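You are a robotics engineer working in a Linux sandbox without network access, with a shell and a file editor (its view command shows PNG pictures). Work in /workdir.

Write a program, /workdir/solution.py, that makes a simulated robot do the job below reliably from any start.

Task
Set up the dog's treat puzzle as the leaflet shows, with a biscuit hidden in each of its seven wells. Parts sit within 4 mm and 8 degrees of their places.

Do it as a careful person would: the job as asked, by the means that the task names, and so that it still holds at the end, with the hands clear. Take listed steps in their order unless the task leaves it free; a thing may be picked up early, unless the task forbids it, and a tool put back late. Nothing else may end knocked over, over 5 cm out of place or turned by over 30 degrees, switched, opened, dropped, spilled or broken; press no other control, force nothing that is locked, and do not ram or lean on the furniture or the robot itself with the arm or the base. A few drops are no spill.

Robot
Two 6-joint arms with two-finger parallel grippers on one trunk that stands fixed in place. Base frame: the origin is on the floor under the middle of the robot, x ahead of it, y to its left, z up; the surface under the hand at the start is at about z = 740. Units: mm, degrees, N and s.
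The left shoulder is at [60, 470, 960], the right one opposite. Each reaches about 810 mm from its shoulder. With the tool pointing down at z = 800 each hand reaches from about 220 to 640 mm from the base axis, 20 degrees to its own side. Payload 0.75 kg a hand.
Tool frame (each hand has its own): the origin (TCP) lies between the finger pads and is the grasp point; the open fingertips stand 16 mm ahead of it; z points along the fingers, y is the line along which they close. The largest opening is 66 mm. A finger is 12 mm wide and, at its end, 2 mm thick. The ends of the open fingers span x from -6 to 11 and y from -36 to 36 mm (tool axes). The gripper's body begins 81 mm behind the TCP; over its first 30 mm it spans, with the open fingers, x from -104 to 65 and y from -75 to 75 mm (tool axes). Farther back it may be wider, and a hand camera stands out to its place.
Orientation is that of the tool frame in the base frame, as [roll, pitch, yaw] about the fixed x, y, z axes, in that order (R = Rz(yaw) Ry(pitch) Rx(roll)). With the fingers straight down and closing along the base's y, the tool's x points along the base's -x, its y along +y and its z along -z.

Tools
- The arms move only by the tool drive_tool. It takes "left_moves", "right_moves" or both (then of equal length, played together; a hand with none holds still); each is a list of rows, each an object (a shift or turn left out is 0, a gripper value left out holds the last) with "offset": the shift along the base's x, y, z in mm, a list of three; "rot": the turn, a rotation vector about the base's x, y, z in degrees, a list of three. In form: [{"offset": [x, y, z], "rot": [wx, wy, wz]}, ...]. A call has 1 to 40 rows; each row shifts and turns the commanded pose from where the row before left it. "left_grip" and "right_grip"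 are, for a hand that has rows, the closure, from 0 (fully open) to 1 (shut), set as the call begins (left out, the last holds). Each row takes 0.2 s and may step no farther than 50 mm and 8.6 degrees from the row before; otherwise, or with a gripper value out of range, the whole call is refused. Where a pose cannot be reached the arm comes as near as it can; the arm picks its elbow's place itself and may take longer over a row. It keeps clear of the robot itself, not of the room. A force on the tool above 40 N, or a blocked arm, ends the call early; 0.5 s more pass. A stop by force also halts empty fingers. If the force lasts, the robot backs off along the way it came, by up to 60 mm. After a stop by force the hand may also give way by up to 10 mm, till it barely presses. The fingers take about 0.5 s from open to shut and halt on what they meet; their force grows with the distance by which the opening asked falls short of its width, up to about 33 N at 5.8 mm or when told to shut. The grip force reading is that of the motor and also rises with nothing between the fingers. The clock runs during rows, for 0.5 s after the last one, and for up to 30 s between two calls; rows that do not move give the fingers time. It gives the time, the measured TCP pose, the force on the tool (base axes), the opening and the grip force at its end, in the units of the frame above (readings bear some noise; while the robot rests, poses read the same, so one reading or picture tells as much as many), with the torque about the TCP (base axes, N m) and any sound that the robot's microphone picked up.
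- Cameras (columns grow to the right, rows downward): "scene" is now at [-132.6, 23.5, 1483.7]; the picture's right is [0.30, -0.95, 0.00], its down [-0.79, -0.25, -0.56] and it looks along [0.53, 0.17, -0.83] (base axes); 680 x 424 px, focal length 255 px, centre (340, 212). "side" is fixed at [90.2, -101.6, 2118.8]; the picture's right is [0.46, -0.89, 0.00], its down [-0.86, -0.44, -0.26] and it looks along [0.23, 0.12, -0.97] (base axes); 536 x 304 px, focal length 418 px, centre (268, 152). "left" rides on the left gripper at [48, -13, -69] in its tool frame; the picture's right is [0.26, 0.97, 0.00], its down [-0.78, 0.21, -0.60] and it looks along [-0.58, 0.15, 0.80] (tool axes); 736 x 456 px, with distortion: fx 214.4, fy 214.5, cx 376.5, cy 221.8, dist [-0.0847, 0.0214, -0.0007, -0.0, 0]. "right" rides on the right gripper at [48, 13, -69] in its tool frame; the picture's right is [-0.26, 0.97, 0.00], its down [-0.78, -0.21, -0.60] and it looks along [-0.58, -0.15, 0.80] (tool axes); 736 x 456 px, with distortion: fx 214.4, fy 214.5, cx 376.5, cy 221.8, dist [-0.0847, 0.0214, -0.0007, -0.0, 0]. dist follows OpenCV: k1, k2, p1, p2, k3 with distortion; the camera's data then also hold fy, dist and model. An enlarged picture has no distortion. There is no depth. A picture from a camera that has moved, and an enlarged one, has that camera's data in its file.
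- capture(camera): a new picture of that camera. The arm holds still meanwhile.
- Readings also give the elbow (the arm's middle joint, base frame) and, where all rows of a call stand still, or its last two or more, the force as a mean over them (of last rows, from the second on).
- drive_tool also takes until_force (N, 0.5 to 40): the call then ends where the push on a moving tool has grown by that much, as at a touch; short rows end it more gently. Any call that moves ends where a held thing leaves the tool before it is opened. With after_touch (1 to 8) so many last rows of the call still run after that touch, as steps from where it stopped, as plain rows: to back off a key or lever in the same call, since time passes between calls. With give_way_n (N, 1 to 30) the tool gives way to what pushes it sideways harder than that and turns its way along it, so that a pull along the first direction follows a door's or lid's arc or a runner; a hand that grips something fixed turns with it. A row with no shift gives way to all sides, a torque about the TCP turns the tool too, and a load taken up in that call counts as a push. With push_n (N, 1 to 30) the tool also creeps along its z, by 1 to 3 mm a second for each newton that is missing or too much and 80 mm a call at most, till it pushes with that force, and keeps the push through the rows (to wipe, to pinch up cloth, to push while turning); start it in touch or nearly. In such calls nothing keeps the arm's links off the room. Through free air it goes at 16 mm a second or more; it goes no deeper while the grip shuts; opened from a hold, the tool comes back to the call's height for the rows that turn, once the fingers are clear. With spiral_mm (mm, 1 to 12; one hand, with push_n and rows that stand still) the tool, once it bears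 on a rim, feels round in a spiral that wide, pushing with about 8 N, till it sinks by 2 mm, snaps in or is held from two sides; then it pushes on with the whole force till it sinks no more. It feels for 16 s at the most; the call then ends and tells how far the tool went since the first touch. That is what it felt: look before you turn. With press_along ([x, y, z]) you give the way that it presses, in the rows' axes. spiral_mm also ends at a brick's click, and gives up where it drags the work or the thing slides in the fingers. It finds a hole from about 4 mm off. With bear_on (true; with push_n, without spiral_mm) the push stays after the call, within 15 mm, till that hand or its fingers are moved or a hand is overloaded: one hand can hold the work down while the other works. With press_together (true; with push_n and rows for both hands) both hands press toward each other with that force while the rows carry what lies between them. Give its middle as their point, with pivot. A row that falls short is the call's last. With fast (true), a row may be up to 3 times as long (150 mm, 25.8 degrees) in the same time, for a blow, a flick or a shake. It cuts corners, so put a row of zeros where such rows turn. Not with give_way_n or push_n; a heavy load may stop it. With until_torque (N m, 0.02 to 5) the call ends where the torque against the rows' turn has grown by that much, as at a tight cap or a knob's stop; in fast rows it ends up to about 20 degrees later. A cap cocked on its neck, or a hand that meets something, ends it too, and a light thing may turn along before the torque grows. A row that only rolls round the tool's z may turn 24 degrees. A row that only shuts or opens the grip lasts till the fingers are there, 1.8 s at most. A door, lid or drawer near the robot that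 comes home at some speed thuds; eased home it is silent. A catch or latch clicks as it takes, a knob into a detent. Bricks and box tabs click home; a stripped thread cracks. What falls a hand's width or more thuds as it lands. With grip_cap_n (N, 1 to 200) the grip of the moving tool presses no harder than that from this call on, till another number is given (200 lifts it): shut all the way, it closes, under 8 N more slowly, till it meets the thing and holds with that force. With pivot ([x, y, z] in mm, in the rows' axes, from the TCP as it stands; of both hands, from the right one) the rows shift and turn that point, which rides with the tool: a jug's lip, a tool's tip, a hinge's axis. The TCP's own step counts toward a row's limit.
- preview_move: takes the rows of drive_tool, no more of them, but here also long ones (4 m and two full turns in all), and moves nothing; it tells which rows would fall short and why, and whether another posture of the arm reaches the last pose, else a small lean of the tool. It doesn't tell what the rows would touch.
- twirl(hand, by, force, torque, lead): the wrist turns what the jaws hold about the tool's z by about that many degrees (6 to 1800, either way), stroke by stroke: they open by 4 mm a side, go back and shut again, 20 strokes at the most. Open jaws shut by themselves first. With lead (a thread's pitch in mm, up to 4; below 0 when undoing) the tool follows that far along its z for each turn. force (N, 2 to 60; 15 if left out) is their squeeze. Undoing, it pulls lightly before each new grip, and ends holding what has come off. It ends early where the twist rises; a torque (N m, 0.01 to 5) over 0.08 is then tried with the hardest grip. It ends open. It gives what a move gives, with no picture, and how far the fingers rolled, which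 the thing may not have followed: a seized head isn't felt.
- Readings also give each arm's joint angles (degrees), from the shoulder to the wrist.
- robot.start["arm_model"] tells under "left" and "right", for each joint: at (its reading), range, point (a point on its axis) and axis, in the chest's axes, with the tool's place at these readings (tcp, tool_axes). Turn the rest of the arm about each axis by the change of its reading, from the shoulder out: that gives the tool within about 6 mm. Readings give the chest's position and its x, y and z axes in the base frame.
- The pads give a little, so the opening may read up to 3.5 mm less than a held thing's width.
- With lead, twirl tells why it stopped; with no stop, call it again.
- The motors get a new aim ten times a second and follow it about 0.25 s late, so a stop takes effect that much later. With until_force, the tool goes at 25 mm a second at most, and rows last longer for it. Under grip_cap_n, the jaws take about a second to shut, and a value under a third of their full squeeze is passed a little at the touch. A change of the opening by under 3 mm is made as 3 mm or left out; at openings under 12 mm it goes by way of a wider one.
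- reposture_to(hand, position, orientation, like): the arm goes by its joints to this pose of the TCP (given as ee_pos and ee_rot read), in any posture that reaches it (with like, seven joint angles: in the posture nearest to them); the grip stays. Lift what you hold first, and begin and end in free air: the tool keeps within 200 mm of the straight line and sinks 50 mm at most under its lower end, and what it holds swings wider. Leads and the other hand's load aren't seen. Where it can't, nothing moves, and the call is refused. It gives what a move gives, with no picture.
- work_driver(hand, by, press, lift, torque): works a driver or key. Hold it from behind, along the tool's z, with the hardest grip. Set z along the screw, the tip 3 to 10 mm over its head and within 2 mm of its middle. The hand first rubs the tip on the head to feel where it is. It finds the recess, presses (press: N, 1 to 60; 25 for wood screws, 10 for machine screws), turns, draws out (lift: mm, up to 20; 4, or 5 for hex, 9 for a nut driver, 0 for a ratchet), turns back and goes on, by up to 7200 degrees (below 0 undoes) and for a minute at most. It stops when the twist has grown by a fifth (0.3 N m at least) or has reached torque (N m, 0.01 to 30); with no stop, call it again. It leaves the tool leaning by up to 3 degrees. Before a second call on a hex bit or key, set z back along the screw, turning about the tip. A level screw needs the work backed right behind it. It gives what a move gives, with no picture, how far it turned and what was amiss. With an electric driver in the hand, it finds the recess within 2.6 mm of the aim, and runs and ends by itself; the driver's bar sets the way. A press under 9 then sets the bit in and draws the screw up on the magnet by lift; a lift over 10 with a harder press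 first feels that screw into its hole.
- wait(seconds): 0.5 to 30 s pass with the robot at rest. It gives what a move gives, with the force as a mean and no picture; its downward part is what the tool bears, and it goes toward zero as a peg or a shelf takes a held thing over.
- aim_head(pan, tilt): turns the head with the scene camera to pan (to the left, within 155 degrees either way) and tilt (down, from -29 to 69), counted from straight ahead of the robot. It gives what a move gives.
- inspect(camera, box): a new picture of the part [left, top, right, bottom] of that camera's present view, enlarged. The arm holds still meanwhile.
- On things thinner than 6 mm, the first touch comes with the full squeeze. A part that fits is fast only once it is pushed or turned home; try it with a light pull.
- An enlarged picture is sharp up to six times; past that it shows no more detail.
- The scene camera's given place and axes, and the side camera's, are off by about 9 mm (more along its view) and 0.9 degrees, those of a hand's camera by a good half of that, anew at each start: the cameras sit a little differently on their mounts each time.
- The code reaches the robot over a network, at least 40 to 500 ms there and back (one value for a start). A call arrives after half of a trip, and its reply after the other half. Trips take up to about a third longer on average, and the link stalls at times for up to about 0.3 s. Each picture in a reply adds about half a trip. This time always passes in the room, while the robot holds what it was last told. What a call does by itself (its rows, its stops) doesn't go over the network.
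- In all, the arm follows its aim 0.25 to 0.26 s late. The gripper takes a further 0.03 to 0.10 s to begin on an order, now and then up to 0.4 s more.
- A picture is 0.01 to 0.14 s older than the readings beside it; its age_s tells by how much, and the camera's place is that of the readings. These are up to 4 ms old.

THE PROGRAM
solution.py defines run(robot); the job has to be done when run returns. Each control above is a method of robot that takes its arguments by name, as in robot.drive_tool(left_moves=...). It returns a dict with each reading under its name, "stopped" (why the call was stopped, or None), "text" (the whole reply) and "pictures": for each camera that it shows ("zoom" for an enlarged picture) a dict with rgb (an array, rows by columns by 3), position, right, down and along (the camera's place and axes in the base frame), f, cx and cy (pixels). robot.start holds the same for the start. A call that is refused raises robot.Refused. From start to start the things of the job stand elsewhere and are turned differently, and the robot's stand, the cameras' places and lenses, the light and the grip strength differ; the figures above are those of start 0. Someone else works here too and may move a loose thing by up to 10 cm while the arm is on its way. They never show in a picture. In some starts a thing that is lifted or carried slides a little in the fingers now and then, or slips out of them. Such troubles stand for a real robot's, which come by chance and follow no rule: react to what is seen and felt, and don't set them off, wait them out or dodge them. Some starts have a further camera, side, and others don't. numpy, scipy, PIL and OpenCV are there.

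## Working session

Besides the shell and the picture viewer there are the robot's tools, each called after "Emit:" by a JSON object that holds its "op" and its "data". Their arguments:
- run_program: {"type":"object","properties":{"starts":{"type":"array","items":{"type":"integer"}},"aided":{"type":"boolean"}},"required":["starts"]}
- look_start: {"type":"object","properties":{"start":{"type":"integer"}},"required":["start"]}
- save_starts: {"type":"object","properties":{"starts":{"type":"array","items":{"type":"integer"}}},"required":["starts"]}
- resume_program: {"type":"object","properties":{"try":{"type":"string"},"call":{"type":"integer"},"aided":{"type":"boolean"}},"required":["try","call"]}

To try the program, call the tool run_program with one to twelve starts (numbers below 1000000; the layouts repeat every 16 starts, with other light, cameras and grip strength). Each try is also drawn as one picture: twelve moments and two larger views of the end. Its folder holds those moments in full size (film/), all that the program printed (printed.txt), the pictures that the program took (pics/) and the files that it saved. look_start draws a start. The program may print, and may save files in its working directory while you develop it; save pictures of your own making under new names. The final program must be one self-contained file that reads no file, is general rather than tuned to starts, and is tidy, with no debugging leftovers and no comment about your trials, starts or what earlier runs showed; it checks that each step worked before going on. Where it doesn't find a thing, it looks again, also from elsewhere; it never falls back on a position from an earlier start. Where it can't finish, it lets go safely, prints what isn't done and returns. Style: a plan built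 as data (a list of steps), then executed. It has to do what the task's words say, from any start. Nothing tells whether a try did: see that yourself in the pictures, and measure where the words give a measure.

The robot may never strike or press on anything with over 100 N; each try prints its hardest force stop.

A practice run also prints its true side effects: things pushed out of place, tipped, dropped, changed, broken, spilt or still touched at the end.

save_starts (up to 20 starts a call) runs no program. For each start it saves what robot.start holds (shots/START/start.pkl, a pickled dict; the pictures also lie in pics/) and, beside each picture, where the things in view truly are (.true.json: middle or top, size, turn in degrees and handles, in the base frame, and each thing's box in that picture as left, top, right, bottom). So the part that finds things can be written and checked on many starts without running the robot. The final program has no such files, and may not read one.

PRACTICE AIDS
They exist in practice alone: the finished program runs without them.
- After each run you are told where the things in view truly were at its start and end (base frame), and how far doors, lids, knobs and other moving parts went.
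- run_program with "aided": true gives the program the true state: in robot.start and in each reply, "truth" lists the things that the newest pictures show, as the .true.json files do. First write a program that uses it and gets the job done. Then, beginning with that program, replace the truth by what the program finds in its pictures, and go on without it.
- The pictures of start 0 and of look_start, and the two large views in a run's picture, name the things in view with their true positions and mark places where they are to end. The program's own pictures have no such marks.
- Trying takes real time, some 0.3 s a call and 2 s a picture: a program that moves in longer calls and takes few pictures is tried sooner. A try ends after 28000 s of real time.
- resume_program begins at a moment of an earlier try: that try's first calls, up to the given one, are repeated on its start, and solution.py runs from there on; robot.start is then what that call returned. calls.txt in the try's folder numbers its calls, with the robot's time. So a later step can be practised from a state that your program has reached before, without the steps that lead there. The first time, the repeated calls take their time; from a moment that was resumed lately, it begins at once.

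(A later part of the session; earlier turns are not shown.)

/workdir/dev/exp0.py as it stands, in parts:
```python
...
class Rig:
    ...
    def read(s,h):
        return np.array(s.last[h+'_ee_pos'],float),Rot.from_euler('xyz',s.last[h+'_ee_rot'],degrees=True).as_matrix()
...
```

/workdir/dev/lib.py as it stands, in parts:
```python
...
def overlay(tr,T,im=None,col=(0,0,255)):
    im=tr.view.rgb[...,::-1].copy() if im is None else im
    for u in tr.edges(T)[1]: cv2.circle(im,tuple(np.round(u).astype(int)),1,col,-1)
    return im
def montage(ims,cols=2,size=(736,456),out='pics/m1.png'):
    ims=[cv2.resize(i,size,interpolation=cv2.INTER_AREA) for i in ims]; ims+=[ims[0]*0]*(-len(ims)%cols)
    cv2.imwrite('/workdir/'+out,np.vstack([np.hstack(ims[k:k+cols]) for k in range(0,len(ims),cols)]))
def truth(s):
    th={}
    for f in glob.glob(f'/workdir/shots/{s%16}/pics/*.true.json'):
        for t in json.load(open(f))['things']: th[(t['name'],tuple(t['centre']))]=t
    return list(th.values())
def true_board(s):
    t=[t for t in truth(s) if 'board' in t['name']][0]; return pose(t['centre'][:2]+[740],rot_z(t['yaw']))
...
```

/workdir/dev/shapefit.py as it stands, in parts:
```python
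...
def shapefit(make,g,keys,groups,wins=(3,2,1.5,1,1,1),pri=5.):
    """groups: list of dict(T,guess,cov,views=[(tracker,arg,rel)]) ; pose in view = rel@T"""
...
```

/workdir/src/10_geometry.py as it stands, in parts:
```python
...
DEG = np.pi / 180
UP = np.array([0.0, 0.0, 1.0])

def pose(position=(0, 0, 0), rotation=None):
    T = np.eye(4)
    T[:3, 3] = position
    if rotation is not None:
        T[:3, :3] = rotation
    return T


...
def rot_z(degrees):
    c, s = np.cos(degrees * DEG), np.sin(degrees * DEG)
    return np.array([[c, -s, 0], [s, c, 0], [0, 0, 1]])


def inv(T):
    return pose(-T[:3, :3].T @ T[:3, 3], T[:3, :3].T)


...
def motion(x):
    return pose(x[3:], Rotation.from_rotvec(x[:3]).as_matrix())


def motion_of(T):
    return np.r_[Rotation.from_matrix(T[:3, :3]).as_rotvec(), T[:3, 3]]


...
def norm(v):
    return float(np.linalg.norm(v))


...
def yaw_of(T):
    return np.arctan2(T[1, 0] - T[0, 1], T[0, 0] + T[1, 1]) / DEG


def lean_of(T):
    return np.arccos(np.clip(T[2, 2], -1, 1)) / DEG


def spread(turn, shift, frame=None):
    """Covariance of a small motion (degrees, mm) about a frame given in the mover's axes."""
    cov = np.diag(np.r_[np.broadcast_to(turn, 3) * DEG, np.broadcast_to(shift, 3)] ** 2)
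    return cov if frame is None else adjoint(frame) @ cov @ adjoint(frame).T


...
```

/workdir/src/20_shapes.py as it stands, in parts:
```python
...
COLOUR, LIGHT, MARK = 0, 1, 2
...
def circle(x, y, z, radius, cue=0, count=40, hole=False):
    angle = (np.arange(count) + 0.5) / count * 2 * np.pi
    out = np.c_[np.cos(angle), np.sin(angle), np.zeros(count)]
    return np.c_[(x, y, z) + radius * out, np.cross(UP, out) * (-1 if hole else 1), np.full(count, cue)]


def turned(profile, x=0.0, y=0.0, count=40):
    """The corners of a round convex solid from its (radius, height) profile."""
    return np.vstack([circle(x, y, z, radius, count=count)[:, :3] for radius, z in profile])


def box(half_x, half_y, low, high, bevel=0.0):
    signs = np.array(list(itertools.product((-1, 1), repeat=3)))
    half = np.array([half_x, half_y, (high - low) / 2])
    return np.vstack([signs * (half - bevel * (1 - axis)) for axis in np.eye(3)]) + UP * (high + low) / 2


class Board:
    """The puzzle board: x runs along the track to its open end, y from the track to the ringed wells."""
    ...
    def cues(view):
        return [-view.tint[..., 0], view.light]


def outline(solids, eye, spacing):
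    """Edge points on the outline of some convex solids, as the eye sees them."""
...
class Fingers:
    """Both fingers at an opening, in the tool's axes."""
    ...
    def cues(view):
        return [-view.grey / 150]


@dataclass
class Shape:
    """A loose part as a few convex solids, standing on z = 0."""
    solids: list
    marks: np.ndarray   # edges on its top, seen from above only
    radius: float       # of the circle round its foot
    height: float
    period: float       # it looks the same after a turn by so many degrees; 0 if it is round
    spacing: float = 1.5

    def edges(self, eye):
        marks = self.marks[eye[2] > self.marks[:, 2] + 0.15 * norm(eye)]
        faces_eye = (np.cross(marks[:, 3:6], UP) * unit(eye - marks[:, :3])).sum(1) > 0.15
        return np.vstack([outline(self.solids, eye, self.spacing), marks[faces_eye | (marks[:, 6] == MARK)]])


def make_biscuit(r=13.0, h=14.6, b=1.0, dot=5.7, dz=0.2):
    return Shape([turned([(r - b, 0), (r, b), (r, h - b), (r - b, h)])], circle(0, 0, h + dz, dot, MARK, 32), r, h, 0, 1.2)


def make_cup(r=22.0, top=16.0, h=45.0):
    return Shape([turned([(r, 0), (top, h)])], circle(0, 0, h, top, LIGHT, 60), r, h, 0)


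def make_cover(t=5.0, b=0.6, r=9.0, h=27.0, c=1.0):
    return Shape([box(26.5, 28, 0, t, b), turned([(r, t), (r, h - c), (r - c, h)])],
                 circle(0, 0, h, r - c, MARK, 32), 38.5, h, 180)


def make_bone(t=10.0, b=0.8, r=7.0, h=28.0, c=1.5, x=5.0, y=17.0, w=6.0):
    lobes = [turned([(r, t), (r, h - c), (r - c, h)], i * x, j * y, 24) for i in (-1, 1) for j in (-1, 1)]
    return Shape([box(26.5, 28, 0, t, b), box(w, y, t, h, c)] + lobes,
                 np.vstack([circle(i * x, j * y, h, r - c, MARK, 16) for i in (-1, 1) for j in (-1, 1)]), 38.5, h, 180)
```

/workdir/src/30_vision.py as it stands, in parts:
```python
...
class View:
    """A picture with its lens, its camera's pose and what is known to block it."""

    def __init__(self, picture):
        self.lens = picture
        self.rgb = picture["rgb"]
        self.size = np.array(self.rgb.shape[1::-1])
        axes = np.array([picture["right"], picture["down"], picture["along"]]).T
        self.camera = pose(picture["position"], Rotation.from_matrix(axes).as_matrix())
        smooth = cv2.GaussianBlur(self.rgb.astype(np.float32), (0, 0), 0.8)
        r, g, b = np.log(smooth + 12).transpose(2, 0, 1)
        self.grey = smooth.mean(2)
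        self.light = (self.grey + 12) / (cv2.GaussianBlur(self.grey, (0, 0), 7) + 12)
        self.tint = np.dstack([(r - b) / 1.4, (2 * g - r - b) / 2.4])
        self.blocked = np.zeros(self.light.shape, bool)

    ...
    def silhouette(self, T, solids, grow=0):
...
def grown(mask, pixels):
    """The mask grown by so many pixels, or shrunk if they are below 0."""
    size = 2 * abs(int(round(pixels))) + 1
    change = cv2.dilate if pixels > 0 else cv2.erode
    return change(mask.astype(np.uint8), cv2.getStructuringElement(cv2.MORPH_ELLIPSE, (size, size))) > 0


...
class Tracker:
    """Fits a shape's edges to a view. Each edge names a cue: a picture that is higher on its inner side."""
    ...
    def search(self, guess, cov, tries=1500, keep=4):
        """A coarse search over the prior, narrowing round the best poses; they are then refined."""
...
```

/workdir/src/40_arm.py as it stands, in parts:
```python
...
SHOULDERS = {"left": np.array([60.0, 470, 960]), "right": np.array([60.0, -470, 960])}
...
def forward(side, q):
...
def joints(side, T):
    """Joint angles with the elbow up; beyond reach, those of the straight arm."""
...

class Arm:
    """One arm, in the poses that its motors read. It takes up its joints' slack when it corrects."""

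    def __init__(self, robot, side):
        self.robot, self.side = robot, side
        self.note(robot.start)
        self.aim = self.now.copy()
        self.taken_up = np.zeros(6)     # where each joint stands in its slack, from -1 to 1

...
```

View /workdir/pics/m1.png

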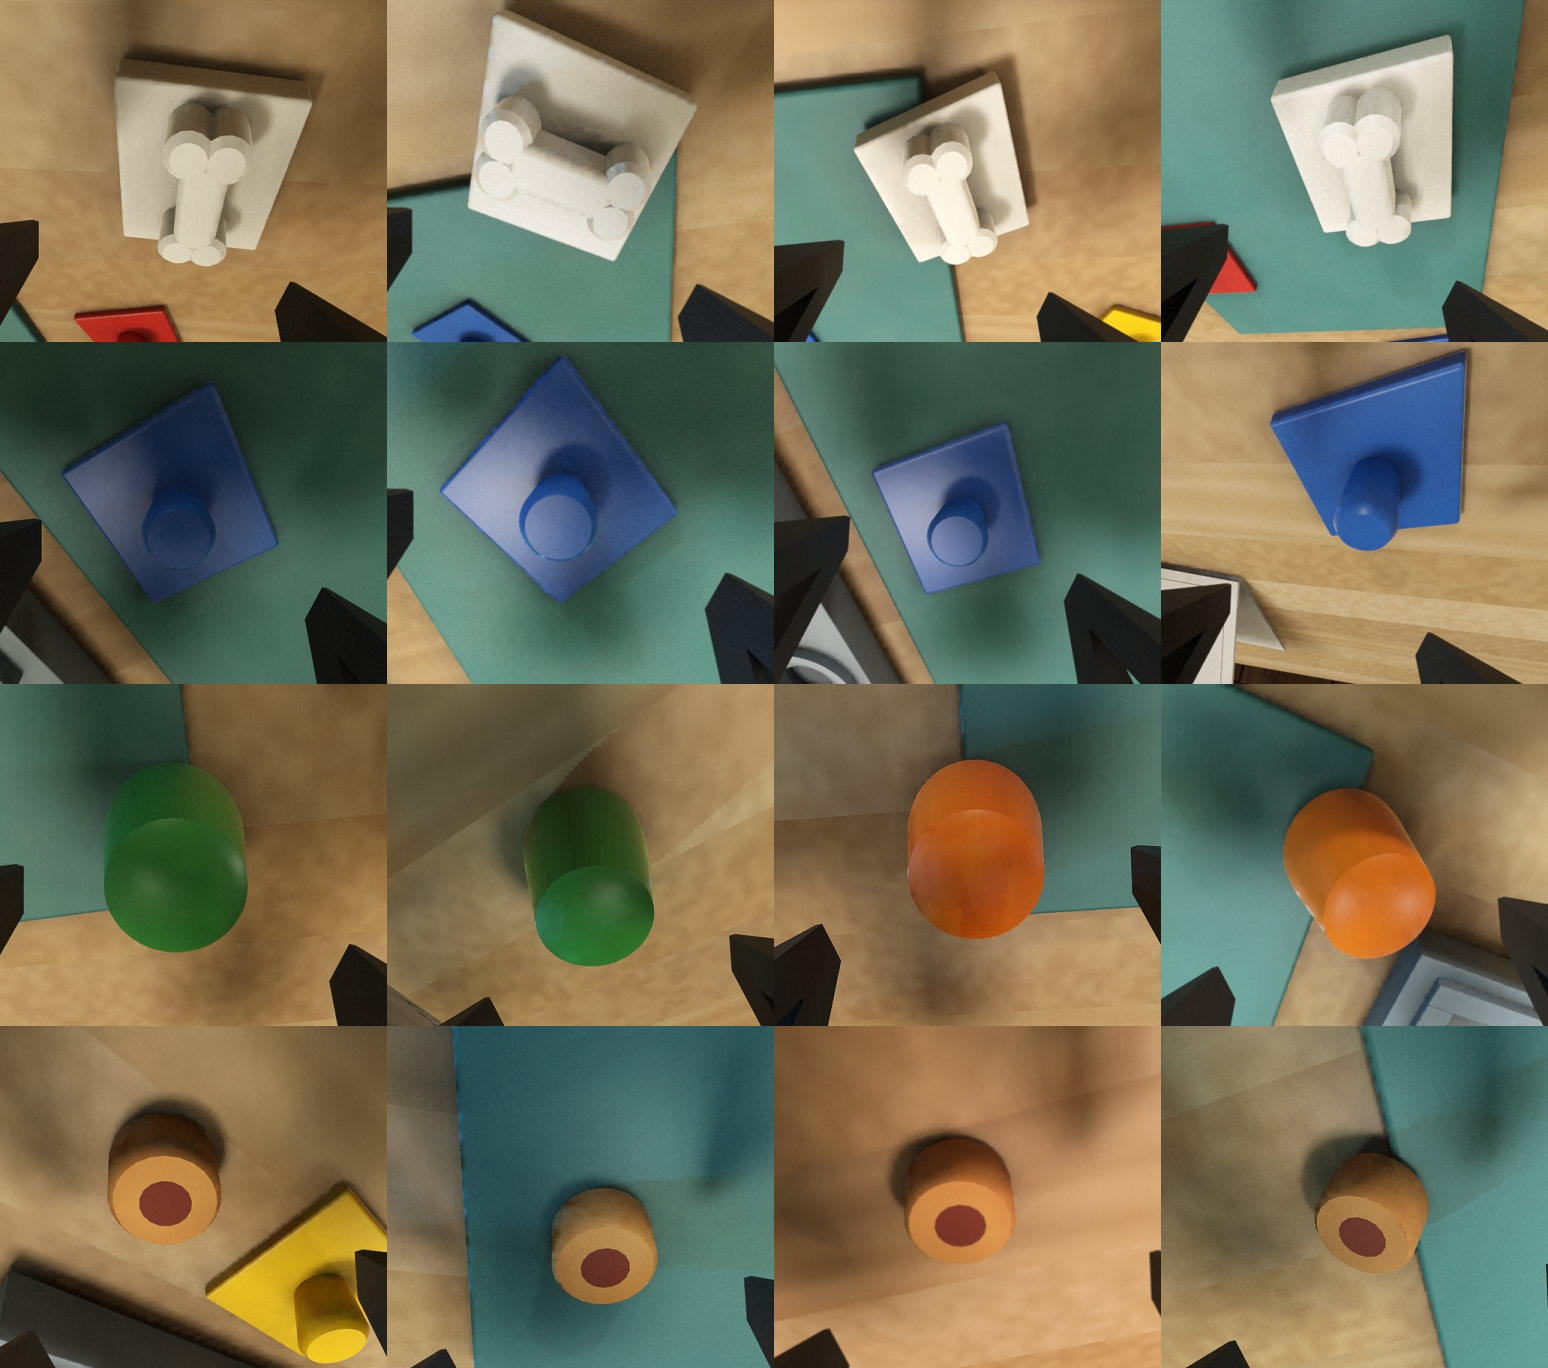

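```bash
cd /workdir; cat > dev/t1.py <<'E'
from lib import *
ims=[]
for s in(10,15):
    log,ctl,st=pickle.load(open(f'runs/006_start{s}/log.pkl','rb'))
    for l in log[:4]: ims.append(l['pic']['rgb'][...,::-1]); print(l['box'] and np.round(l['box']),l['pic']['rgb'].shape,l['pic']['f'],l['pic']['position'])
montage([ims[i] for i in(0,4,1,5,2,6,3,7)],2,(640,400))
E
python3 dev/t1.py
```

```text
None (424, 680, 3) 319.3 [-121.7   -0.  1492.5]
[377. 148. 608. 292.] (424, 680, 3) 933.7 [-121.7   -0.  1492.5]
[227. 148. 458. 293.] (424, 680, 3) 933.7 [-121.7   -0.  1492.5]
[ 75. 148. 306. 293.] (424, 680, 3) 935.9 [-121.7   -0.  1492.5]
None (424, 680, 3) 305.7 [-121.7    0.1 1492.5]
[410. 151. 632. 291.] (424, 680, 3) 932.1 [-121.7    0.1 1492.5]
[271. 151. 494. 290.] (424, 680, 3) 932.4 [-121.7    0.1 1492.5]
[120. 151. 342. 290.] (424, 680, 3) 932.1 [-121.7    0.1 1492.5]
```

View /workdir/pics/m1.png

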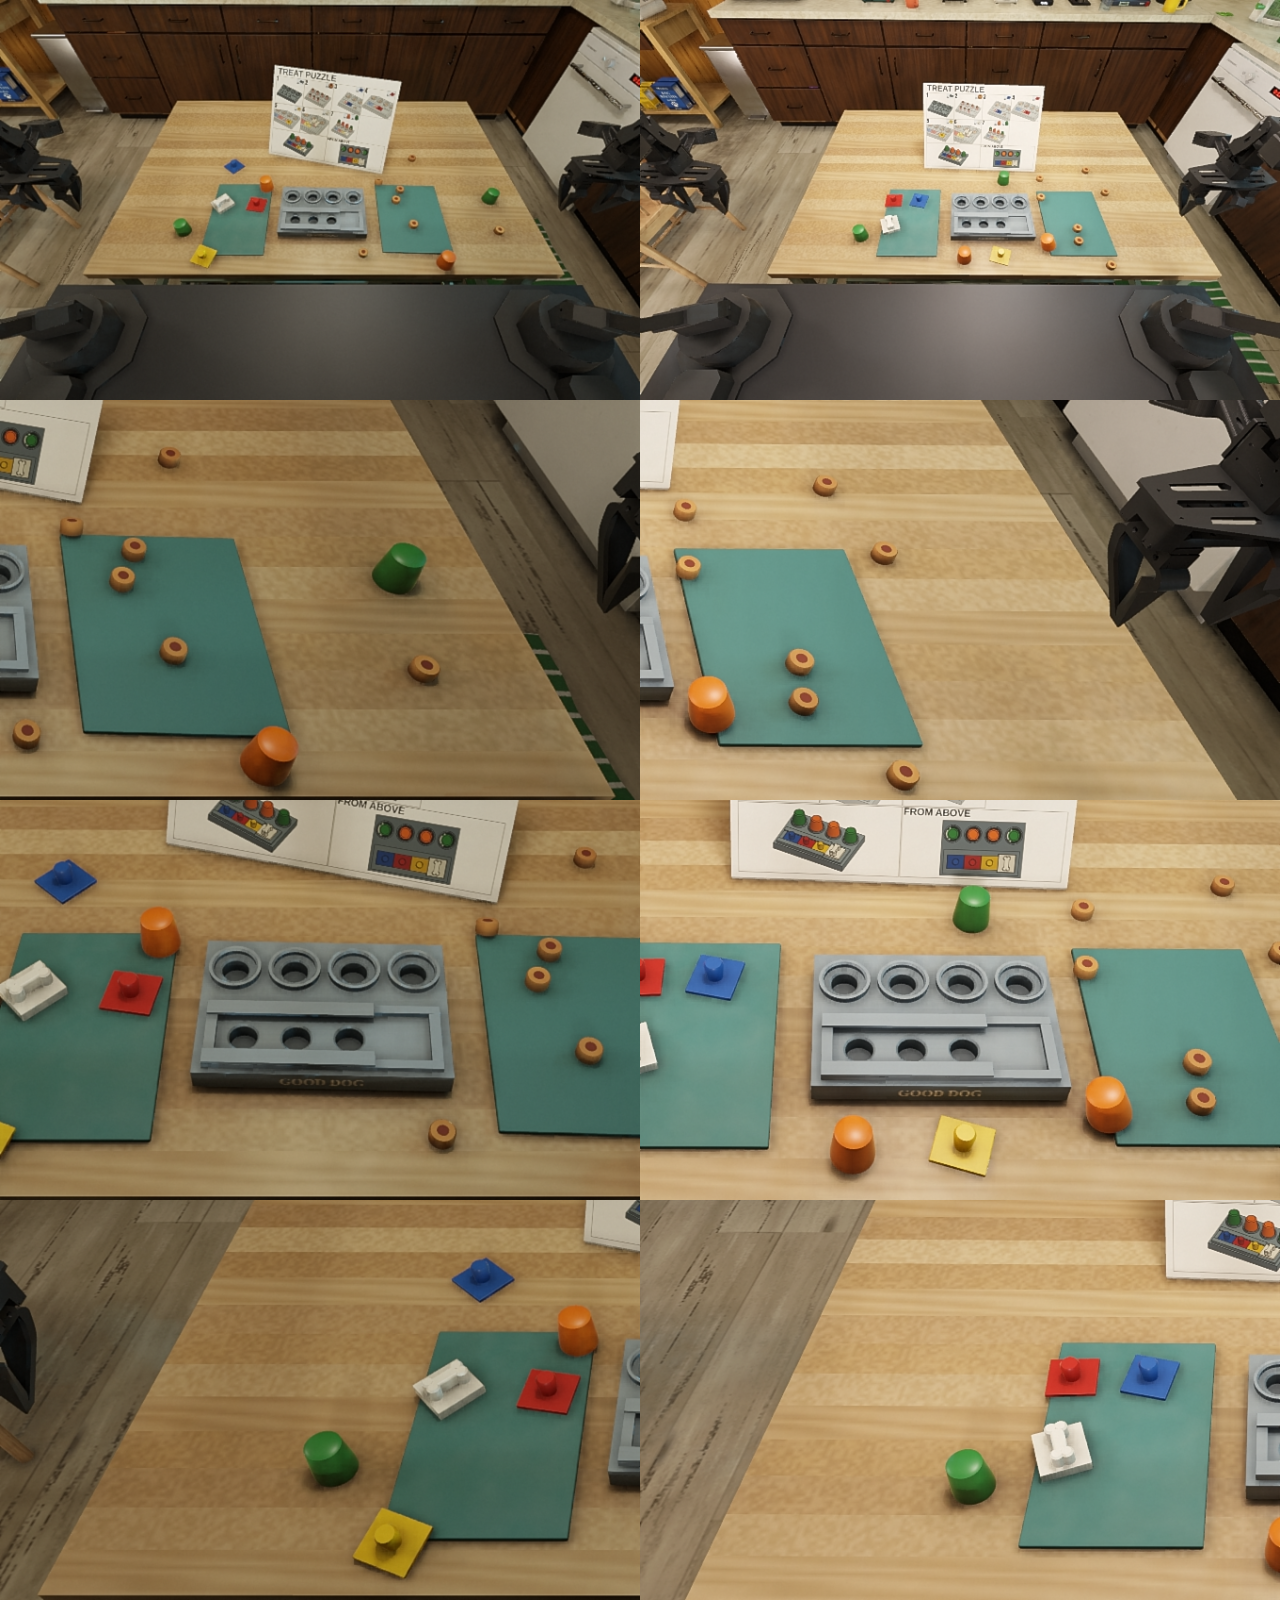

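```bash
cd /workdir; python3 - <<'E'
s=open('src/30_vision.py').read()
s=s.replace('''    """A picture with its lens, its camera's pose and what is known to block it."""

    def __init__(self, picture):
        self.lens = picture
''','''    """A picture with its lens, the pose given for its camera and what is known to block it."""

    def __init__(self, name, picture):
        self.name, self.lens = name, picture
''').replace("self.camera = pose(picture","self.given = pose(picture")
s=s.replace("self.tint = np.dstack([(r - b) / 1.4, (2 * g - r - b) / 2.4])","self.tint = np.dstack([r - g, g - b])")
open('src/30_vision.py','w').write(s)
s=open('src/20_shapes.py').read()
s=s.replace("return [-view.tint[..., 0], view.light]","return [-view.tint.sum(2) / 1.4, view.light]")
open('src/20_shapes.py','w').write(s)
s=open('src/40_arm.py').read()
a=s.index('class Arm:')
open('src/40_kinematics.py','w').write(s[:a].rstrip()+'\n\n\n')
open('dev/old_arm.py','w').write(s[a:])
E
rm src/40_arm.py
cat > src/45_rig.py <<'E'
def read_pose(reply, side):
    return pose(reply[side + "_ee_pos"], Rotation.from_euler("xyz", reply[side + "_ee_rot"], degrees=True).as_matrix())


def offset_by(side, T, offsets):
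    """The tool's pose after the joints have turned on by so many degrees."""
    q = joints(side, T)
    return forward(side, q + offsets) @ inv(forward(side, q)) @ T


class Rig:
    """A Kalman filter for the board's place and the errors of the joints' readings and the cameras' mounts."""

    BOARD = np.s_[0:3]
    MOUNT = {"scene": np.s_[3:9], "left": np.s_[9:15], "right": np.s_[15:21]}
    JOINTS = {"left": np.s_[21:27], "right": np.s_[27:33]}

    def __init__(self, start):
        self.x = np.zeros(33)
        hand_mount, hand_joints = [0.5, 0.5, 0.5, 3, 3, 9], [0.9, 0.9, 1.3, 2, 2, 2]
        self.P = np.diag(np.r_[500, 500, 90, 0.9, 0.9, 0.9, 7, 7, 18, hand_mount, hand_mount, hand_joints, hand_joints] ** 2)
        self.mounts = {side: inv(read_pose(start, side)) @ View(side, start["pictures"][side]).given for side in SHOULDERS}

    @property
    def board(self):
        x, y, yaw = self.x[self.BOARD]
        return pose((x, y, TABLE), rot_z(yaw))

    def loosen_board(self, shift, turn):
        self.P[self.BOARD, self.BOARD] += np.diag([shift, shift, turn]) ** 2

    def error(self, name):
        return motion(self.x[self.MOUNT[name]] * np.repeat([DEG, 1], 3))

    def mount(self, side):
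        return self.mounts[side] @ self.error(side)

    def tool(self, side, read):
        return offset_by(side, read, self.x[self.JOINTS[side]])

    def camera(self, view):
        if view.name not in SHOULDERS:
            return view.given @ self.error(view.name)
        return self.tool(view.name, view.given @ inv(self.mounts[view.name])) @ self.mount(view.name)

    def slope(self, seen):
        """What the function gives now, a pose, and how that moves with the state."""
        x, T = self.x, seen()
        columns = []
        for step in np.eye(len(x)) * 0.01:
            self.x = x + step
            columns.append(motion_of(inv(T) @ seen()) / 0.01)
        self.x = x
        return T, np.array(columns).T

    def expect(self, seen):
        T, H = self.slope(seen)
        return T, H @ self.P @ H.T

    def learn(self, seen, measured, noise):
        x = self.x
        for _ in range(3):
            T, H = self.slope(seen)
            gain = self.P @ H.T @ np.linalg.inv(H @ self.P @ H.T + noise)
            self.x = x + gain @ (motion_of(inv(T) @ measured) + H @ (self.x - x))
        self.P = self.P - gain @ H @ self.P
        self.P = (self.P + self.P.T) / 2


E
sed -i 's/^UP = np.array(\[0.0, 0.0, 1.0\])/UP = np.array([0.0, 0.0, 1.0])\nTABLE = 740.0/' src/10_geometry.py
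sed -i '/^def read_pose/d' dev/lib.py
cat > dev/replay.py <<'E'
from lib import *
OUT={}
for s in(9,10,11,13,14,15,20,21):
    log,ctl,st=pickle.load(open(f'runs/006_start{s}/log.pkl','rb')); B=true_board(s); rig=Rig(st); rig.x[:3]=[B[0,3]+5,B[1,3]-8,yaw_of(B)+2]; rig.P[:3,:3]=np.diag([15,15,3])**2; tints={}; out=[]; ms=[]
    def fingers(v,gap):
        seen=lambda:inv(rig.mount(v.name)); G,cov=rig.expect(seen); f=Tracker(v,Fingers(gap),Fingers.cues(v)).search(G,cov+spread(.1,.3))
        if f.match>.6: rig.learn(seen,f.pose,f.cov+spread(.2,.2))
        out.append('f%.2f'%f.match)
    def board(v,gap):
        seen=lambda:inv(rig.camera(v))@rig.board; G,cov=rig.expect(seen); noise=spread(.05,.5)
        if gap is not None:
            v.blocked=v.silhouette(inv(rig.mount(v.name)),Fingers(gap).solids,3); noise=spread(.2,.7,inv(G)@inv(rig.mount(v.name)))
        bd=Board(); f=Tracker(v,bd,bd.cues(v)).search(G,1.5*cov+3*noise,3000)
        if f.match>.5:
            rig.learn(seen,f.pose,f.cov+noise); m=v.silhouette(f.pose,[box(125,83,26,27)])&~v.blocked; tints.setdefault(v.name,[]).append(np.median(v.tint[m],0))
        out.append('%.2f/%.1f'%(f.match,norm(motion_of(inv(G)@f.pose)[3:])))
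    for h in SHOULDERS: fingers(View(h,st['pictures'][h]),66)
    board(View('scene',log[2]['pic']),None)
    for l in log:
        if l['tag']=='finger' and l['gap']>60: fingers(View(l['cam'],l['pic']),l['gap'])
        if l['tag']=='board': board(View(l['cam'],l['pic']),l['gap'])
        if l['cam']=='left': ms.append(motion_of(inv(rig.mounts['left'])@inv(l['now'])@View('left',l['pic']).given)*[57,57,57,1,1,1])
    print(s,*out); print('   ',rig.x[:3]-[B[0,3],B[1,3],yaw_of(B)],rig.x[3:9],{k:np.median(t,0).round(2).tolist() for k,t in tints.items()})
    OUT[s]=(rig.x,rig.P,rig.mounts,{k:np.median(t,0) for k,t in tints.items()})
print(np.mean(ms,0),np.std(ms,0),rig.mounts['left'][:3,3])
pickle.dump(OUT,open('dev/rigs.pkl','wb'))
E
time python3 dev/replay.py
```

```text
9 f0.97 f0.96 0.93/14.0 f0.98 0.79/11.5 0.84/2.5 0.89/2.2 0.74/0.7 0.78/0.9 0.80/0.5 0.87/0.8 f0.98 0.80/20.1 0.87/1.0 0.87/0.4 0.76/1.1 0.84/1.3 0.79/1.1 0.82/0.6
    [3.1  7.45 0.52] [-0.87 -0.5  -0.54 -4.03  0.74 -1.01] {'scene': [0.009999999776482582, 0.05999999865889549], 'left': [-0.029999999329447746, 0.03999999910593033], 'right': [-0.03999999910593033, 0.029999999329447746]}
10 f0.98 f0.95 0.90/12.0 f0.97 0.82/13.5 0.83/2.2 0.88/2.3 0.78/0.3 0.83/0.6 0.80/0.2 0.87/1.0 f0.99 0.81/14.7 0.88/0.7 0.88/0.6 0.77/0.6 0.86/1.5 0.80/0.5 0.82/0.7
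    [ 0.72 -3.87 -1.02] [-0.11  0.57  0.37 -6.76 -2.19  6.96] {'scene': [-0.05000000074505806, 0.03999999910593033], 'left': [-0.03999999910593033, 0.03999999910593033], 'right': [-0.05999999865889549, 0.009999999776482582]}
11 f0.93 f0.97 0.92/19.6 f0.95 0.76/9.4 0.79/2.0 0.82/2.9 0.68/1.1 0.78/0.7 0.72/0.4 0.83/0.6 f0.98 0.75/16.6 0.87/1.3 0.86/0.6 0.73/1.7 0.82/0.9 0.78/0.6 0.77/0.4
    [-6.42 -0.45 -0.35] [-0.04  0.23 -0.09  4.63  2.    2.08] {'scene': [-0.07000000029802322, -0.009999999776482582], 'left': [-0.05000000074505806, -0.0], 'right': [-0.05999999865889549, -0.009999999776482582]}
13 f0.96 f0.93 0.89/18.8 f0.99 0.80/7.4 0.83/1.2 0.85/1.3 0.69/1.5 0.82/0.5 0.80/0.4 0.88/0.6 f0.98 0.82/6.4 0.89/0.7 0.88/0.6 0.80/1.1 0.86/0.3 0.78/0.3 0.82/0.4
    [-1.04  3.14  0.21] [-1.16  0.12 -0.22 -1.07 -0.41 -4.  ] {'scene': [-0.09000000357627869, -0.029999999329447746], 'left': [-0.05000000074505806, -0.009999999776482582], 'right': [-0.03999999910593033, -0.009999999776482582]}
14 f0.98 f0.94 0.93/20.5 f0.96 0.74/4.8 0.78/1.5 0.84/2.5 0.68/1.2 0.83/0.7 0.73/0.5 0.85/0.5 f0.99 0.68/4.1 0.81/0.5 0.77/0.9 0.66/1.1 0.78/0.9 0.67/0.4 0.75/0.7
    [-0.07  2.12  0.29] [ 0.08 -0.08 -0.42  4.26 -0.82 10.91] {'scene': [-0.05000000074505806, -0.029999999329447746], 'left': [-0.019999999552965164, 0.009999999776482582], 'right': [0.03999999910593033, 0.029999999329447746]}
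15 f0.94 f0.98 0.91/25.4 f0.98 0.79/3.6 0.79/1.3 0.84/2.0 0.71/2.0 0.76/0.5 0.66/1.0 0.83/0.3 f0.97 0.75/5.2 0.81/1.5 0.82/0.7 0.73/0.6 0.81/0.4 0.72/0.6 0.78/0.4
    [-1.46  0.65  0.1 ] [ 0.67  0.35 -0.36  3.05 -1.18 -7.45] {'scene': [-0.019999999552965164, 0.009999999776482582], 'left': [-0.07000000029802322, -0.029999999329447746], 'right': [-0.05999999865889549, -0.009999999776482582]}
20 f0.98 f0.98 0.88/26.7 f0.89 0.71/11.4 0.69/1.5 f0.96 0.78/5.5 0.86/0.7 0.87/0.8 0.73/1.5 0.85/0.8 0.74/0.4 0.81/0.4
    [ 1.68 -5.68 -0.25] [-0.66  1.06  0.37  1.25 -1.92 11.54] {'scene': [-0.10000000149011612, -0.029999999329447746], 'left': [-0.05999999865889549, -0.009999999776482582], 'right': [-0.07999999821186066, -0.019999999552965164]}
21 f0.98 f0.86 0.90/23.2 f0.85 0.79/8.1 0.81/2.0 0.89/2.6 0.75/1.0 0.82/1.3 0.77/0.8 0.87/1.3 f0.86 0.78/11.0 0.89/1.0 0.81/1.0 0.70/0.5 0.72/1.7 0.79/0.6
    [ 4.7  -0.16 -0.25] [  0.65   0.2    0.76   0.19  -4.67 -10.89] {'scene': [-0.10000000149011612, -0.05000000074505806], 'left': [0.0, 0.0], 'right': [-0.05999999865889549, -0.05000000074505806]}
[-0.07  0.02 -0.01 -0.47 -0.45 -0.44] [0.08 0.04 0.06 0.45 0.51 0.41] [ 47.96 -10.89 -69.65]
real	1m12.001s
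user	1m6.709s
sys	0m4.971s
```

```bash
cd /workdir; cat >> dev/lib.py <<'E'
def load_rig(s,st):
    rig=Rig(st); rig.x,rig.P,rig.mounts,rig.tints=pickle.load(open('/workdir/dev/rigs.pkl','rb'))[s]; return rig
def kind_of(t):
    return [k for k in('biscuit','blue','red','yellow','bone','green','orange','board') if k in t['name']][0]
def tpose(t,W=np.eye(4)): return W@pose(t['centre'][:2]+[t['foot_top_z'][0]],rot_z(t['yaw'] or 0))
E
cat > dev/t1.py <<'E'
from lib import *
SH=dict(biscuit=make_biscuit(),bone=make_bone(),green=make_cup(),orange=make_cup(),blue=make_cover(),red=make_cover(),yellow=make_cover())
S={}
for s in(9,10,11,13,14,15,20,21):
    log,ctl,st=pickle.load(open(f'runs/006_start{s}/log.pkl','rb')); rig=load_rig(s,st); W=rig.board@inv(true_board(s))
    for l in log:
        if l['tag'] not in('survey','partw'): continue
        v=View(l['cam'],l['pic']); C=inv(rig.camera(v)); c='S' if l['cam']=='scene' else 'H'; t0=v.tint-rig.tints[l['cam']]
        blk=v.silhouette(inv(rig.mount(v.name)),Fingers(66).solids,3) if c=='H' else v.blocked
        def add(k,m):
            m=m&~blk
            if m.sum()>12: S.setdefault((k,c),[]).append(np.r_[np.percentile(t0[m],[10,50,90],axis=0).T.ravel(),np.median(v.grey[m])/np.median(v.grey[~blk])])
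        if c=='S':
            add('wood',v.silhouette(C@rig.board,[box(100,20,0,1)+(0,-130,0)])); add('mat',v.silhouette(C@rig.board,[box(40,60,0,1)+(270,0,0)]))
        else:
            m=(t0[...,0]<-.2)&(abs(t0[...,1])<.25); add('mat',m); m=(t0[...,0]>.05)&(t0[...,1]>.15)&(v.grey>50); add('wood',m)
        for t in truth(s) if c=='S' else [l['thing']]:
            k=kind_of(t)
            if k=='board' or t['tilt']>2: continue
            T=C@tpose(t,W); m=v.silhouette(T,SH[k].solids,-3 if c=='S' else -7)
            if k=='biscuit':
                d=v.silhouette(T,[turned([(5.7,14.8)])]); near=grown(d,4)
                if near.sum()>20:
                    red=t0[...,0]-t0[...,1]; d=near&(red>np.percentile(red[near],88)); add('dot',d); m&=~grown(d,4 if c=='S' else 8)
            add(k,m)
for k in sorted(S): 
    a=np.array(S[k]); lo,md,hi=np.percentile(a,[4,50,96],axis=0)
    print(f'{k[0]:8s}{k[1]} n={len(a):3d} r-g p10 {lo[0]:.2f} | med {lo[1]:.2f} {md[1]:.2f} {hi[1]:.2f} | p90 {hi[2]:.2f}   g-b p10 {lo[3]:.2f} | med {lo[4]:.2f} {md[4]:.2f} {hi[4]:.2f} | p90 {hi[5]:.2f}  grey {lo[6]:.2f} {md[6]:.2f} {hi[6]:.2f}')
E
time python3 dev/t1.py
```

```text
biscuit H n= 21 r-g p10 0.22 | med 0.27 0.35 0.45 | p90 0.55   g-b p10 0.38 | med 0.45 0.53 0.60 | p90 0.65  grey 0.53 0.75 1.03
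biscuit S n= 91 r-g p10 0.27 | med 0.32 0.38 0.46 | p90 0.55   g-b p10 0.43 | med 0.49 0.54 0.58 | p90 0.68  grey 0.57 0.76 1.02
blue    H n=  8 r-g p10 -0.48 | med -0.39 -0.27 -0.16 | p90 -0.00   g-b p10 -0.54 | med -0.46 -0.41 -0.31 | p90 -0.11  grey 0.53 0.62 0.77
blue    S n= 16 r-g p10 -0.57 | med -0.50 -0.41 -0.37 | p90 -0.30   g-b p10 -0.59 | med -0.55 -0.47 -0.44 | p90 -0.42  grey 0.65 0.74 0.78
bone    H n=  5 r-g p10 0.04 | med 0.06 0.08 0.08 | p90 0.17   g-b p10 0.03 | med 0.05 0.06 0.08 | p90 0.22  grey 1.23 1.45 1.58
bone    S n=  7 r-g p10 0.02 | med 0.06 0.09 0.09 | p90 0.18   g-b p10 0.04 | med 0.06 0.09 0.10 | p90 0.23  grey 1.40 1.44 1.58
dot     H n= 21 r-g p10 0.60 | med 0.61 0.66 0.73 | p90 0.74   g-b p10 0.15 | med 0.15 0.21 0.27 | p90 0.28  grey 0.33 0.56 0.72
dot     S n= 88 r-g p10 0.59 | med 0.63 0.68 0.72 | p90 0.73   g-b p10 0.18 | med 0.20 0.24 0.34 | p90 0.42  grey 0.53 0.59 0.64
green   H n= 14 r-g p10 -0.85 | med -0.68 -0.52 -0.41 | p90 -0.05   g-b p10 0.36 | med 0.63 0.69 0.74 | p90 0.81  grey 0.41 0.51 0.67
green   S n= 20 r-g p10 -0.84 | med -0.72 -0.54 -0.43 | p90 -0.18   g-b p10 0.52 | med 0.70 0.73 0.78 | p90 0.83  grey 0.36 0.43 0.47
mat     H n= 84 r-g p10 -0.46 | med -0.35 -0.29 -0.23 | p90 -0.21   g-b p10 -0.09 | med 0.05 0.07 0.12 | p90 0.17  grey 0.40 0.96 1.25
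mat     S n= 16 r-g p10 -0.38 | med -0.36 -0.33 -0.31 | p90 0.36   g-b p10 0.04 | med 0.06 0.07 0.08 | p90 0.47  grey 0.81 0.85 0.88
orange  H n= 14 r-g p10 0.22 | med 0.32 0.61 0.69 | p90 0.74   g-b p10 0.30 | med 0.54 0.93 1.01 | p90 1.24  grey 0.62 0.76 1.11
orange  S n= 23 r-g p10 0.41 | med 0.64 0.71 0.78 | p90 0.83   g-b p10 0.55 | med 0.80 1.02 1.18 | p90 1.31  grey 0.53 0.64 0.79
red     H n=  8 r-g p10 0.37 | med 0.64 1.01 1.13 | p90 1.33   g-b p10 0.05 | med 0.09 0.14 0.18 | p90 0.24  grey 0.49 0.63 0.91
red     S n= 14 r-g p10 0.97 | med 1.03 1.20 1.30 | p90 1.37   g-b p10 0.13 | med 0.15 0.18 0.22 | p90 0.27  grey 0.62 0.67 0.72
wood    H n= 87 r-g p10 0.10 | med 0.15 0.19 0.23 | p90 0.44   g-b p10 0.19 | med 0.24 0.29 0.35 | p90 0.55  grey 0.89 1.06 1.27
wood    S n= 19 r-g p10 0.14 | med 0.17 0.19 0.56 | p90 0.79   g-b p10 0.20 | med 0.23 0.27 0.99 | p90 1.14  grey 0.88 1.13 1.22
yellow  H n=  7 r-g p10 0.04 | med 0.14 0.17 0.20 | p90 0.33   g-b p10 0.47 | med 0.71 0.84 1.10 | p90 1.62  grey 0.97 1.24 1.52
yellow  S n= 10 r-g p10 0.14 | med 0.15 0.19 0.20 | p90 0.32   g-b p10 0.58 | med 0.65 1.03 1.44 | p90 1.69  grey 1.03 1.12 1.26
real	0m5.365s
user	0m5.053s
sys	0m0.352s
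```

```bash
cd /workdir; python3 - <<'E'
s=open('src/30_vision.py').read()
s=s.replace('''        smooth = cv2.GaussianBlur(self.rgb.astype(np.float32), (0, 0), 0.8)
        r, g, b = np.log(smooth + 12).transpose(2, 0, 1)
        self.grey = smooth.mean(2)
''','''        r, g, b = np.log(np.float32(self.rgb) + 12).transpose(2, 0, 1)
        self.grey = cv2.GaussianBlur(np.float32(self.rgb).mean(2), (0, 0), 0.8)
''').replace("self.tint = np.dstack([r - g, g - b])","self.tint = cv2.GaussianBlur(np.dstack([r - g, g - b]), (0, 0), 0.9) - np.float32(cast)").replace("def __init__(self, name, picture):","def __init__(self, name, picture, cast=(0, 0)):")
open('src/30_vision.py','w').write(s)
s=open('src/20_shapes.py').read()
a=s.index('@dataclass\nclass Shape')
s=s[:a]+'''@dataclass
class Shape:
    """A loose part as a few convex solids, standing on z = 0."""
    solids: list
    period: float       # it looks the same after a turn by so many degrees; 0 if it is round
    marks: np.ndarray = field(default_factory=lambda: np.zeros((0, 7)))     # edges on its top

    def __post_init__(self):
        points = np.vstack(self.solids)
        self.radius, self.height = np.hypot(*points[:, :2].T).max(), points[:, 2].max()

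    def edges(self, eye):
        return np.vstack([outline(self.solids, eye, self.radius / 20 + 0.5),
                          self.marks[eye[2] > self.marks[:, 2] + 0.15 * norm(eye)]])


def make_biscuit(r=13.0, h=14.6, b=1.0, bz=1.5, b0=1.0, dot=5.7, dz=0.2):
    return Shape([turned([(r - b0, 0), (r, bz), (r, h - bz), (r - b, h)])], 0, circle(0, 0, h + dz, dot, MARK, 32))


def make_cup(r=22.0, top=16.0, h=43.0, r1=21.8, dome=45.):
    return Shape([turned([(r, 0), (r1, 4), (top, h), (6, dome)])], 0)


def make_cover(t=5.0, b=0.6, r=9.0, h=27.0, c=1.0, x=26.5, y=28.):
    return Shape([box(x, y, 0, t, b), turned([(r, t), (r, h - c), (r - c, h)], count=24)], 180)


def make_bone(t=10.0, b=0.8, r=7.0, h=28.0, c=1.5, x=5.0, y=17.0, w=6.0, px=26.5, py=28., wh=27.):
    lobes = [turned([(r, t), (r, h - c), (r - c, h)], i * x, j * y, 16) for i in (-1, 1) for j in (-1, 1)]
    return Shape([box(px, py, 0, t, b), box(w, y, t, wh, c)] + lobes, 180,
                 np.vstack([circle(i * x, j * y, h, r - c, LIGHT, 16) for i in (-1, 1) for j in (-1, 1)]))


@dataclass
class Kind:
    shape: Shape
    tint: tuple         # log ratios of red to green and green to blue, which its outline is measured against
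    pale: float = 0.0   # how much its brightness counts as well

    def cues(self, view):
        colour = self.pale * np.log(view.grey + 12) - np.linalg.norm(view.tint - np.float32(self.tint), axis=2)
        return [colour, view.light, view.tint[..., 0] - view.tint[..., 1]]


BISCUIT, CUP, COVER, BONE = make_biscuit(), make_cup(), make_cover(), make_bone()
KINDS = {"biscuit": Kind(BISCUIT, (0.6, 0.9)), "bone": Kind(BONE, (0.08, 0.08), 0.4),
         "blue": Kind(COVER, (-0.5, -0.9)), "red": Kind(COVER, (1.6, 0.15)), "yellow": Kind(COVER, (0.15, 1.8)),
         "green": Kind(CUP, (-0.9, 1.0)), "orange": Kind(CUP, (0.9, 1.4))}


'''
open('src/20_shapes.py','w').write(s)
E
cat > dev/partfit.py <<'E'
from shapefit import *
import inspect
P=pickle.load(open('dev/parts.pkl','rb')); ST={s:pickle.load(open(f'runs/006_start{s}/log.pkl','rb'))[2] for s in(9,10,11,13,14,15,20,21)}
ims=[]
for mk,kinds,fixed in((make_biscuit,['biscuit'],('r',)),(make_cup,['green','orange'],('r',)),(make_cover,['blue','red','yellow'],('x','y')),(make_bone,['bone'],('px','py'))):
    if len(sys.argv)>1 and sys.argv[1] not in kinds: continue
    g={k:p.default for k,p in inspect.signature(mk).parameters.items()}; groups=[]
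    for l in P:
        t=l['thing']; k=kind_of(t)
        if l['tag']!='part' or k not in kinds: continue
        rig=load_rig(l['s'],ST[l['s']]); v=View(l['cam'],l['pic'],rig.tints[l['cam']]); v.blocked=v.silhouette(inv(rig.mount(v.name)),Fingers(66).solids,6)
        G=inv(rig.camera(v))@tpose(t,rig.board@inv(true_board(l['s']))); tl=max(.4,t['tilt']*.7); cov=spread([tl,tl,2 if mk in(make_cover,make_bone) else .01],[3,3,1.2+t['tilt']/6])
        tr=Tracker(v,mk(**g),KINDS[k].cues(v)); f=tr.search(G,cov); 
        if f.match>.3: groups.append(dict(T=f.pose,guess=G,cov=cov,t=t,C=rig.camera(v),views=[(tr,None,np.eye(4))]))
    shapefit(lambda a,g:mk(**g),g,[k for k in g if k not in fixed],groups,(6,4,3,2,2,1.5,1.5,1.5),pri=1.5)
    print('dz',np.round([motion_of(inv(G['guess'])@G['T'])[5] for G in groups if G['t']['tilt']<2],1)); print('tilt',[(G['t']['tilt'],round(lean_of(G['C']@G['T']))) for G in groups if G['t']['tilt']>=2])
    ims+=[overlay(G['views'][0][0],G['T'])[:,110:-110] for G in groups[::max(len(groups)//4,1)][:4]]
montage(ims,4,(387,342))
E
time python3 dev/partfit.py | grep -v "^[6432] "
```

```text
1.5 0.887 {'r': 13.0, 'h': 14.96, 'b': 1.15, 'bz': 1.47, 'b0': 0.96, 'dot': 5.81, 'dz': 0.18}
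1.5 0.89 {'r': 13.0, 'h': 14.93, 'b': 1.14, 'bz': 1.45, 'b0': 0.94, 'dot': 5.81, 'dz': 0.19}
1.5 0.89 {'r': 13.0, 'h': 14.9, 'b': 1.12, 'bz': 1.44, 'b0': 0.94, 'dot': 5.81, 'dz': 0.21}
sd {'h': 0.18, 'b': 0.09, 'bz': 0.1, 'b0': 0.17, 'dot': 0.02, 'dz': 0.1}
[0.95 0.97 0.75 0.94 0.88 0.94 0.9  0.69 0.91 0.91 0.81 0.86 0.94 0.9  0.9  0.89 0.96 0.94 0.9  0.68 0.96 0.93 0.95]
dz [-0.5 -0.3 -0.7 -0.7 -0.   0.4 -0.2 -0.5  0.1 -0.5 -1.1 -0.6 -1.1 -0.6 -0.7 -0.1  0.1 -0.4  0.6  1.2  0.2]
tilt [(30, 30), (23, 23)]
1.5 0.848 {'r': 22.0, 'top': 18.03, 'h': 41.17, 'r1': 22.26, 'dome': 45.0}
1.5 0.854 {'r': 22.0, 'top': 18.03, 'h': 41.17, 'r1': 22.26, 'dome': 45.0}
1.5 0.854 {'r': 22.0, 'top': 18.04, 'h': 41.17, 'r1': 22.26, 'dome': 45.0}
sd {'top': 0.03, 'h': 0.14, 'r1': 0.03, 'dome': 1.5}
[0.91 0.46 0.87 0.92 0.91 0.88 0.87 0.89 0.81 0.88 0.83 0.93 0.9  0.88 0.88 0.87 0.69 0.94 0.83 0.87 0.85 0.79 0.93 0.9  0.87 0.88 0.89 0.76 0.88 0.85]
dz [-0.2  0.4 -0.5 -0.2 -0.3  0.1 -1.2 -0.5 -1.8  1.3  0.6 -0.3 -1.5  0.5 -0.6 -0.6  0.4  1.5  0.2 -0.9  1.8  1.1  0.5  0.1  1.2  0.9  0.9]
tilt [(19, 14), (11, 16), (19, 20)]
1.5 0.935 {'t': 4.35, 'b': 0.85, 'r': 9.86, 'h': 26.87, 'c': 1.15, 'x': 26.5, 'y': 28.0}
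1.5 0.94 {'t': 4.34, 'b': 0.84, 'r': 9.88, 'h': 26.88, 'c': 1.21, 'x': 26.5, 'y': 28.0}
1.5 0.941 {'t': 4.34, 'b': 0.85, 'r': 9.9, 'h': 26.91, 'c': 1.27, 'x': 26.5, 'y': 28.0}
sd {'t': 0.21, 'b': 0.1, 'r': 0.53, 'h': 0.73, 'c': 0.68}
[0.95 0.94 0.94 0.94 0.98 0.92 0.92 0.9  0.94 0.97 0.95 0.95 0.97 0.93 0.95 0.96 0.94 0.94 0.93 0.95 0.94 0.96 0.97 0.83]
dz [ 0.3 -0.3 -0.7 -1.9 -0.4  0.3 -0.6 -0.6  0.1  0.5 -0.8  0.9  0.3 -0.1  0.3  0.6 -1.2  2.   1.2  0.5 -0.5 -0.2  0.1]
tilt [(11, 11)]
1.5 0.741 {'t': 12.23, 'b': 0.78, 'r': 6.99, 'h': 28.25, 'c': 2.02, 'x': 5.04, 'y': 17.01, 'w': 6.0, 'px': 26.5, 'py': 28.0, 'wh': 27.0}
1.5 0.747 {'t': 12.22, 'b': 0.82, 'r': 7.01, 'h': 28.23, 'c': 2.05, 'x': 5.03, 'y': 17.01, 'w': 6.0, 'px': 26.5, 'py': 28.0, 'wh': 27.0}
1.5 0.749 {'t': 12.21, 'b': 0.85, 'r': 7.02, 'h': 28.2, 'c': 2.08, 'x': 5.02, 'y': 17.0, 'w': 6.0, 'px': 26.5, 'py': 28.0, 'wh': 27.0}
sd {'t': 0.26, 'b': 0.17, 'r': 0.14, 'h': 0.19, 'c': 0.14, 'x': 0.05, 'y': 0.08, 'w': 1.5, 'wh': 1.5}
[0.81 0.74 0.76 0.76 0.73 0.71 0.71 0.77]
dz [-0.1 -0.7 -0.5  0.4  1.3]
tilt [(10, 10), (11, 11), (8, 8)]
real	0m23.373s
user	0m22.402s
sys	0m1.033s
```

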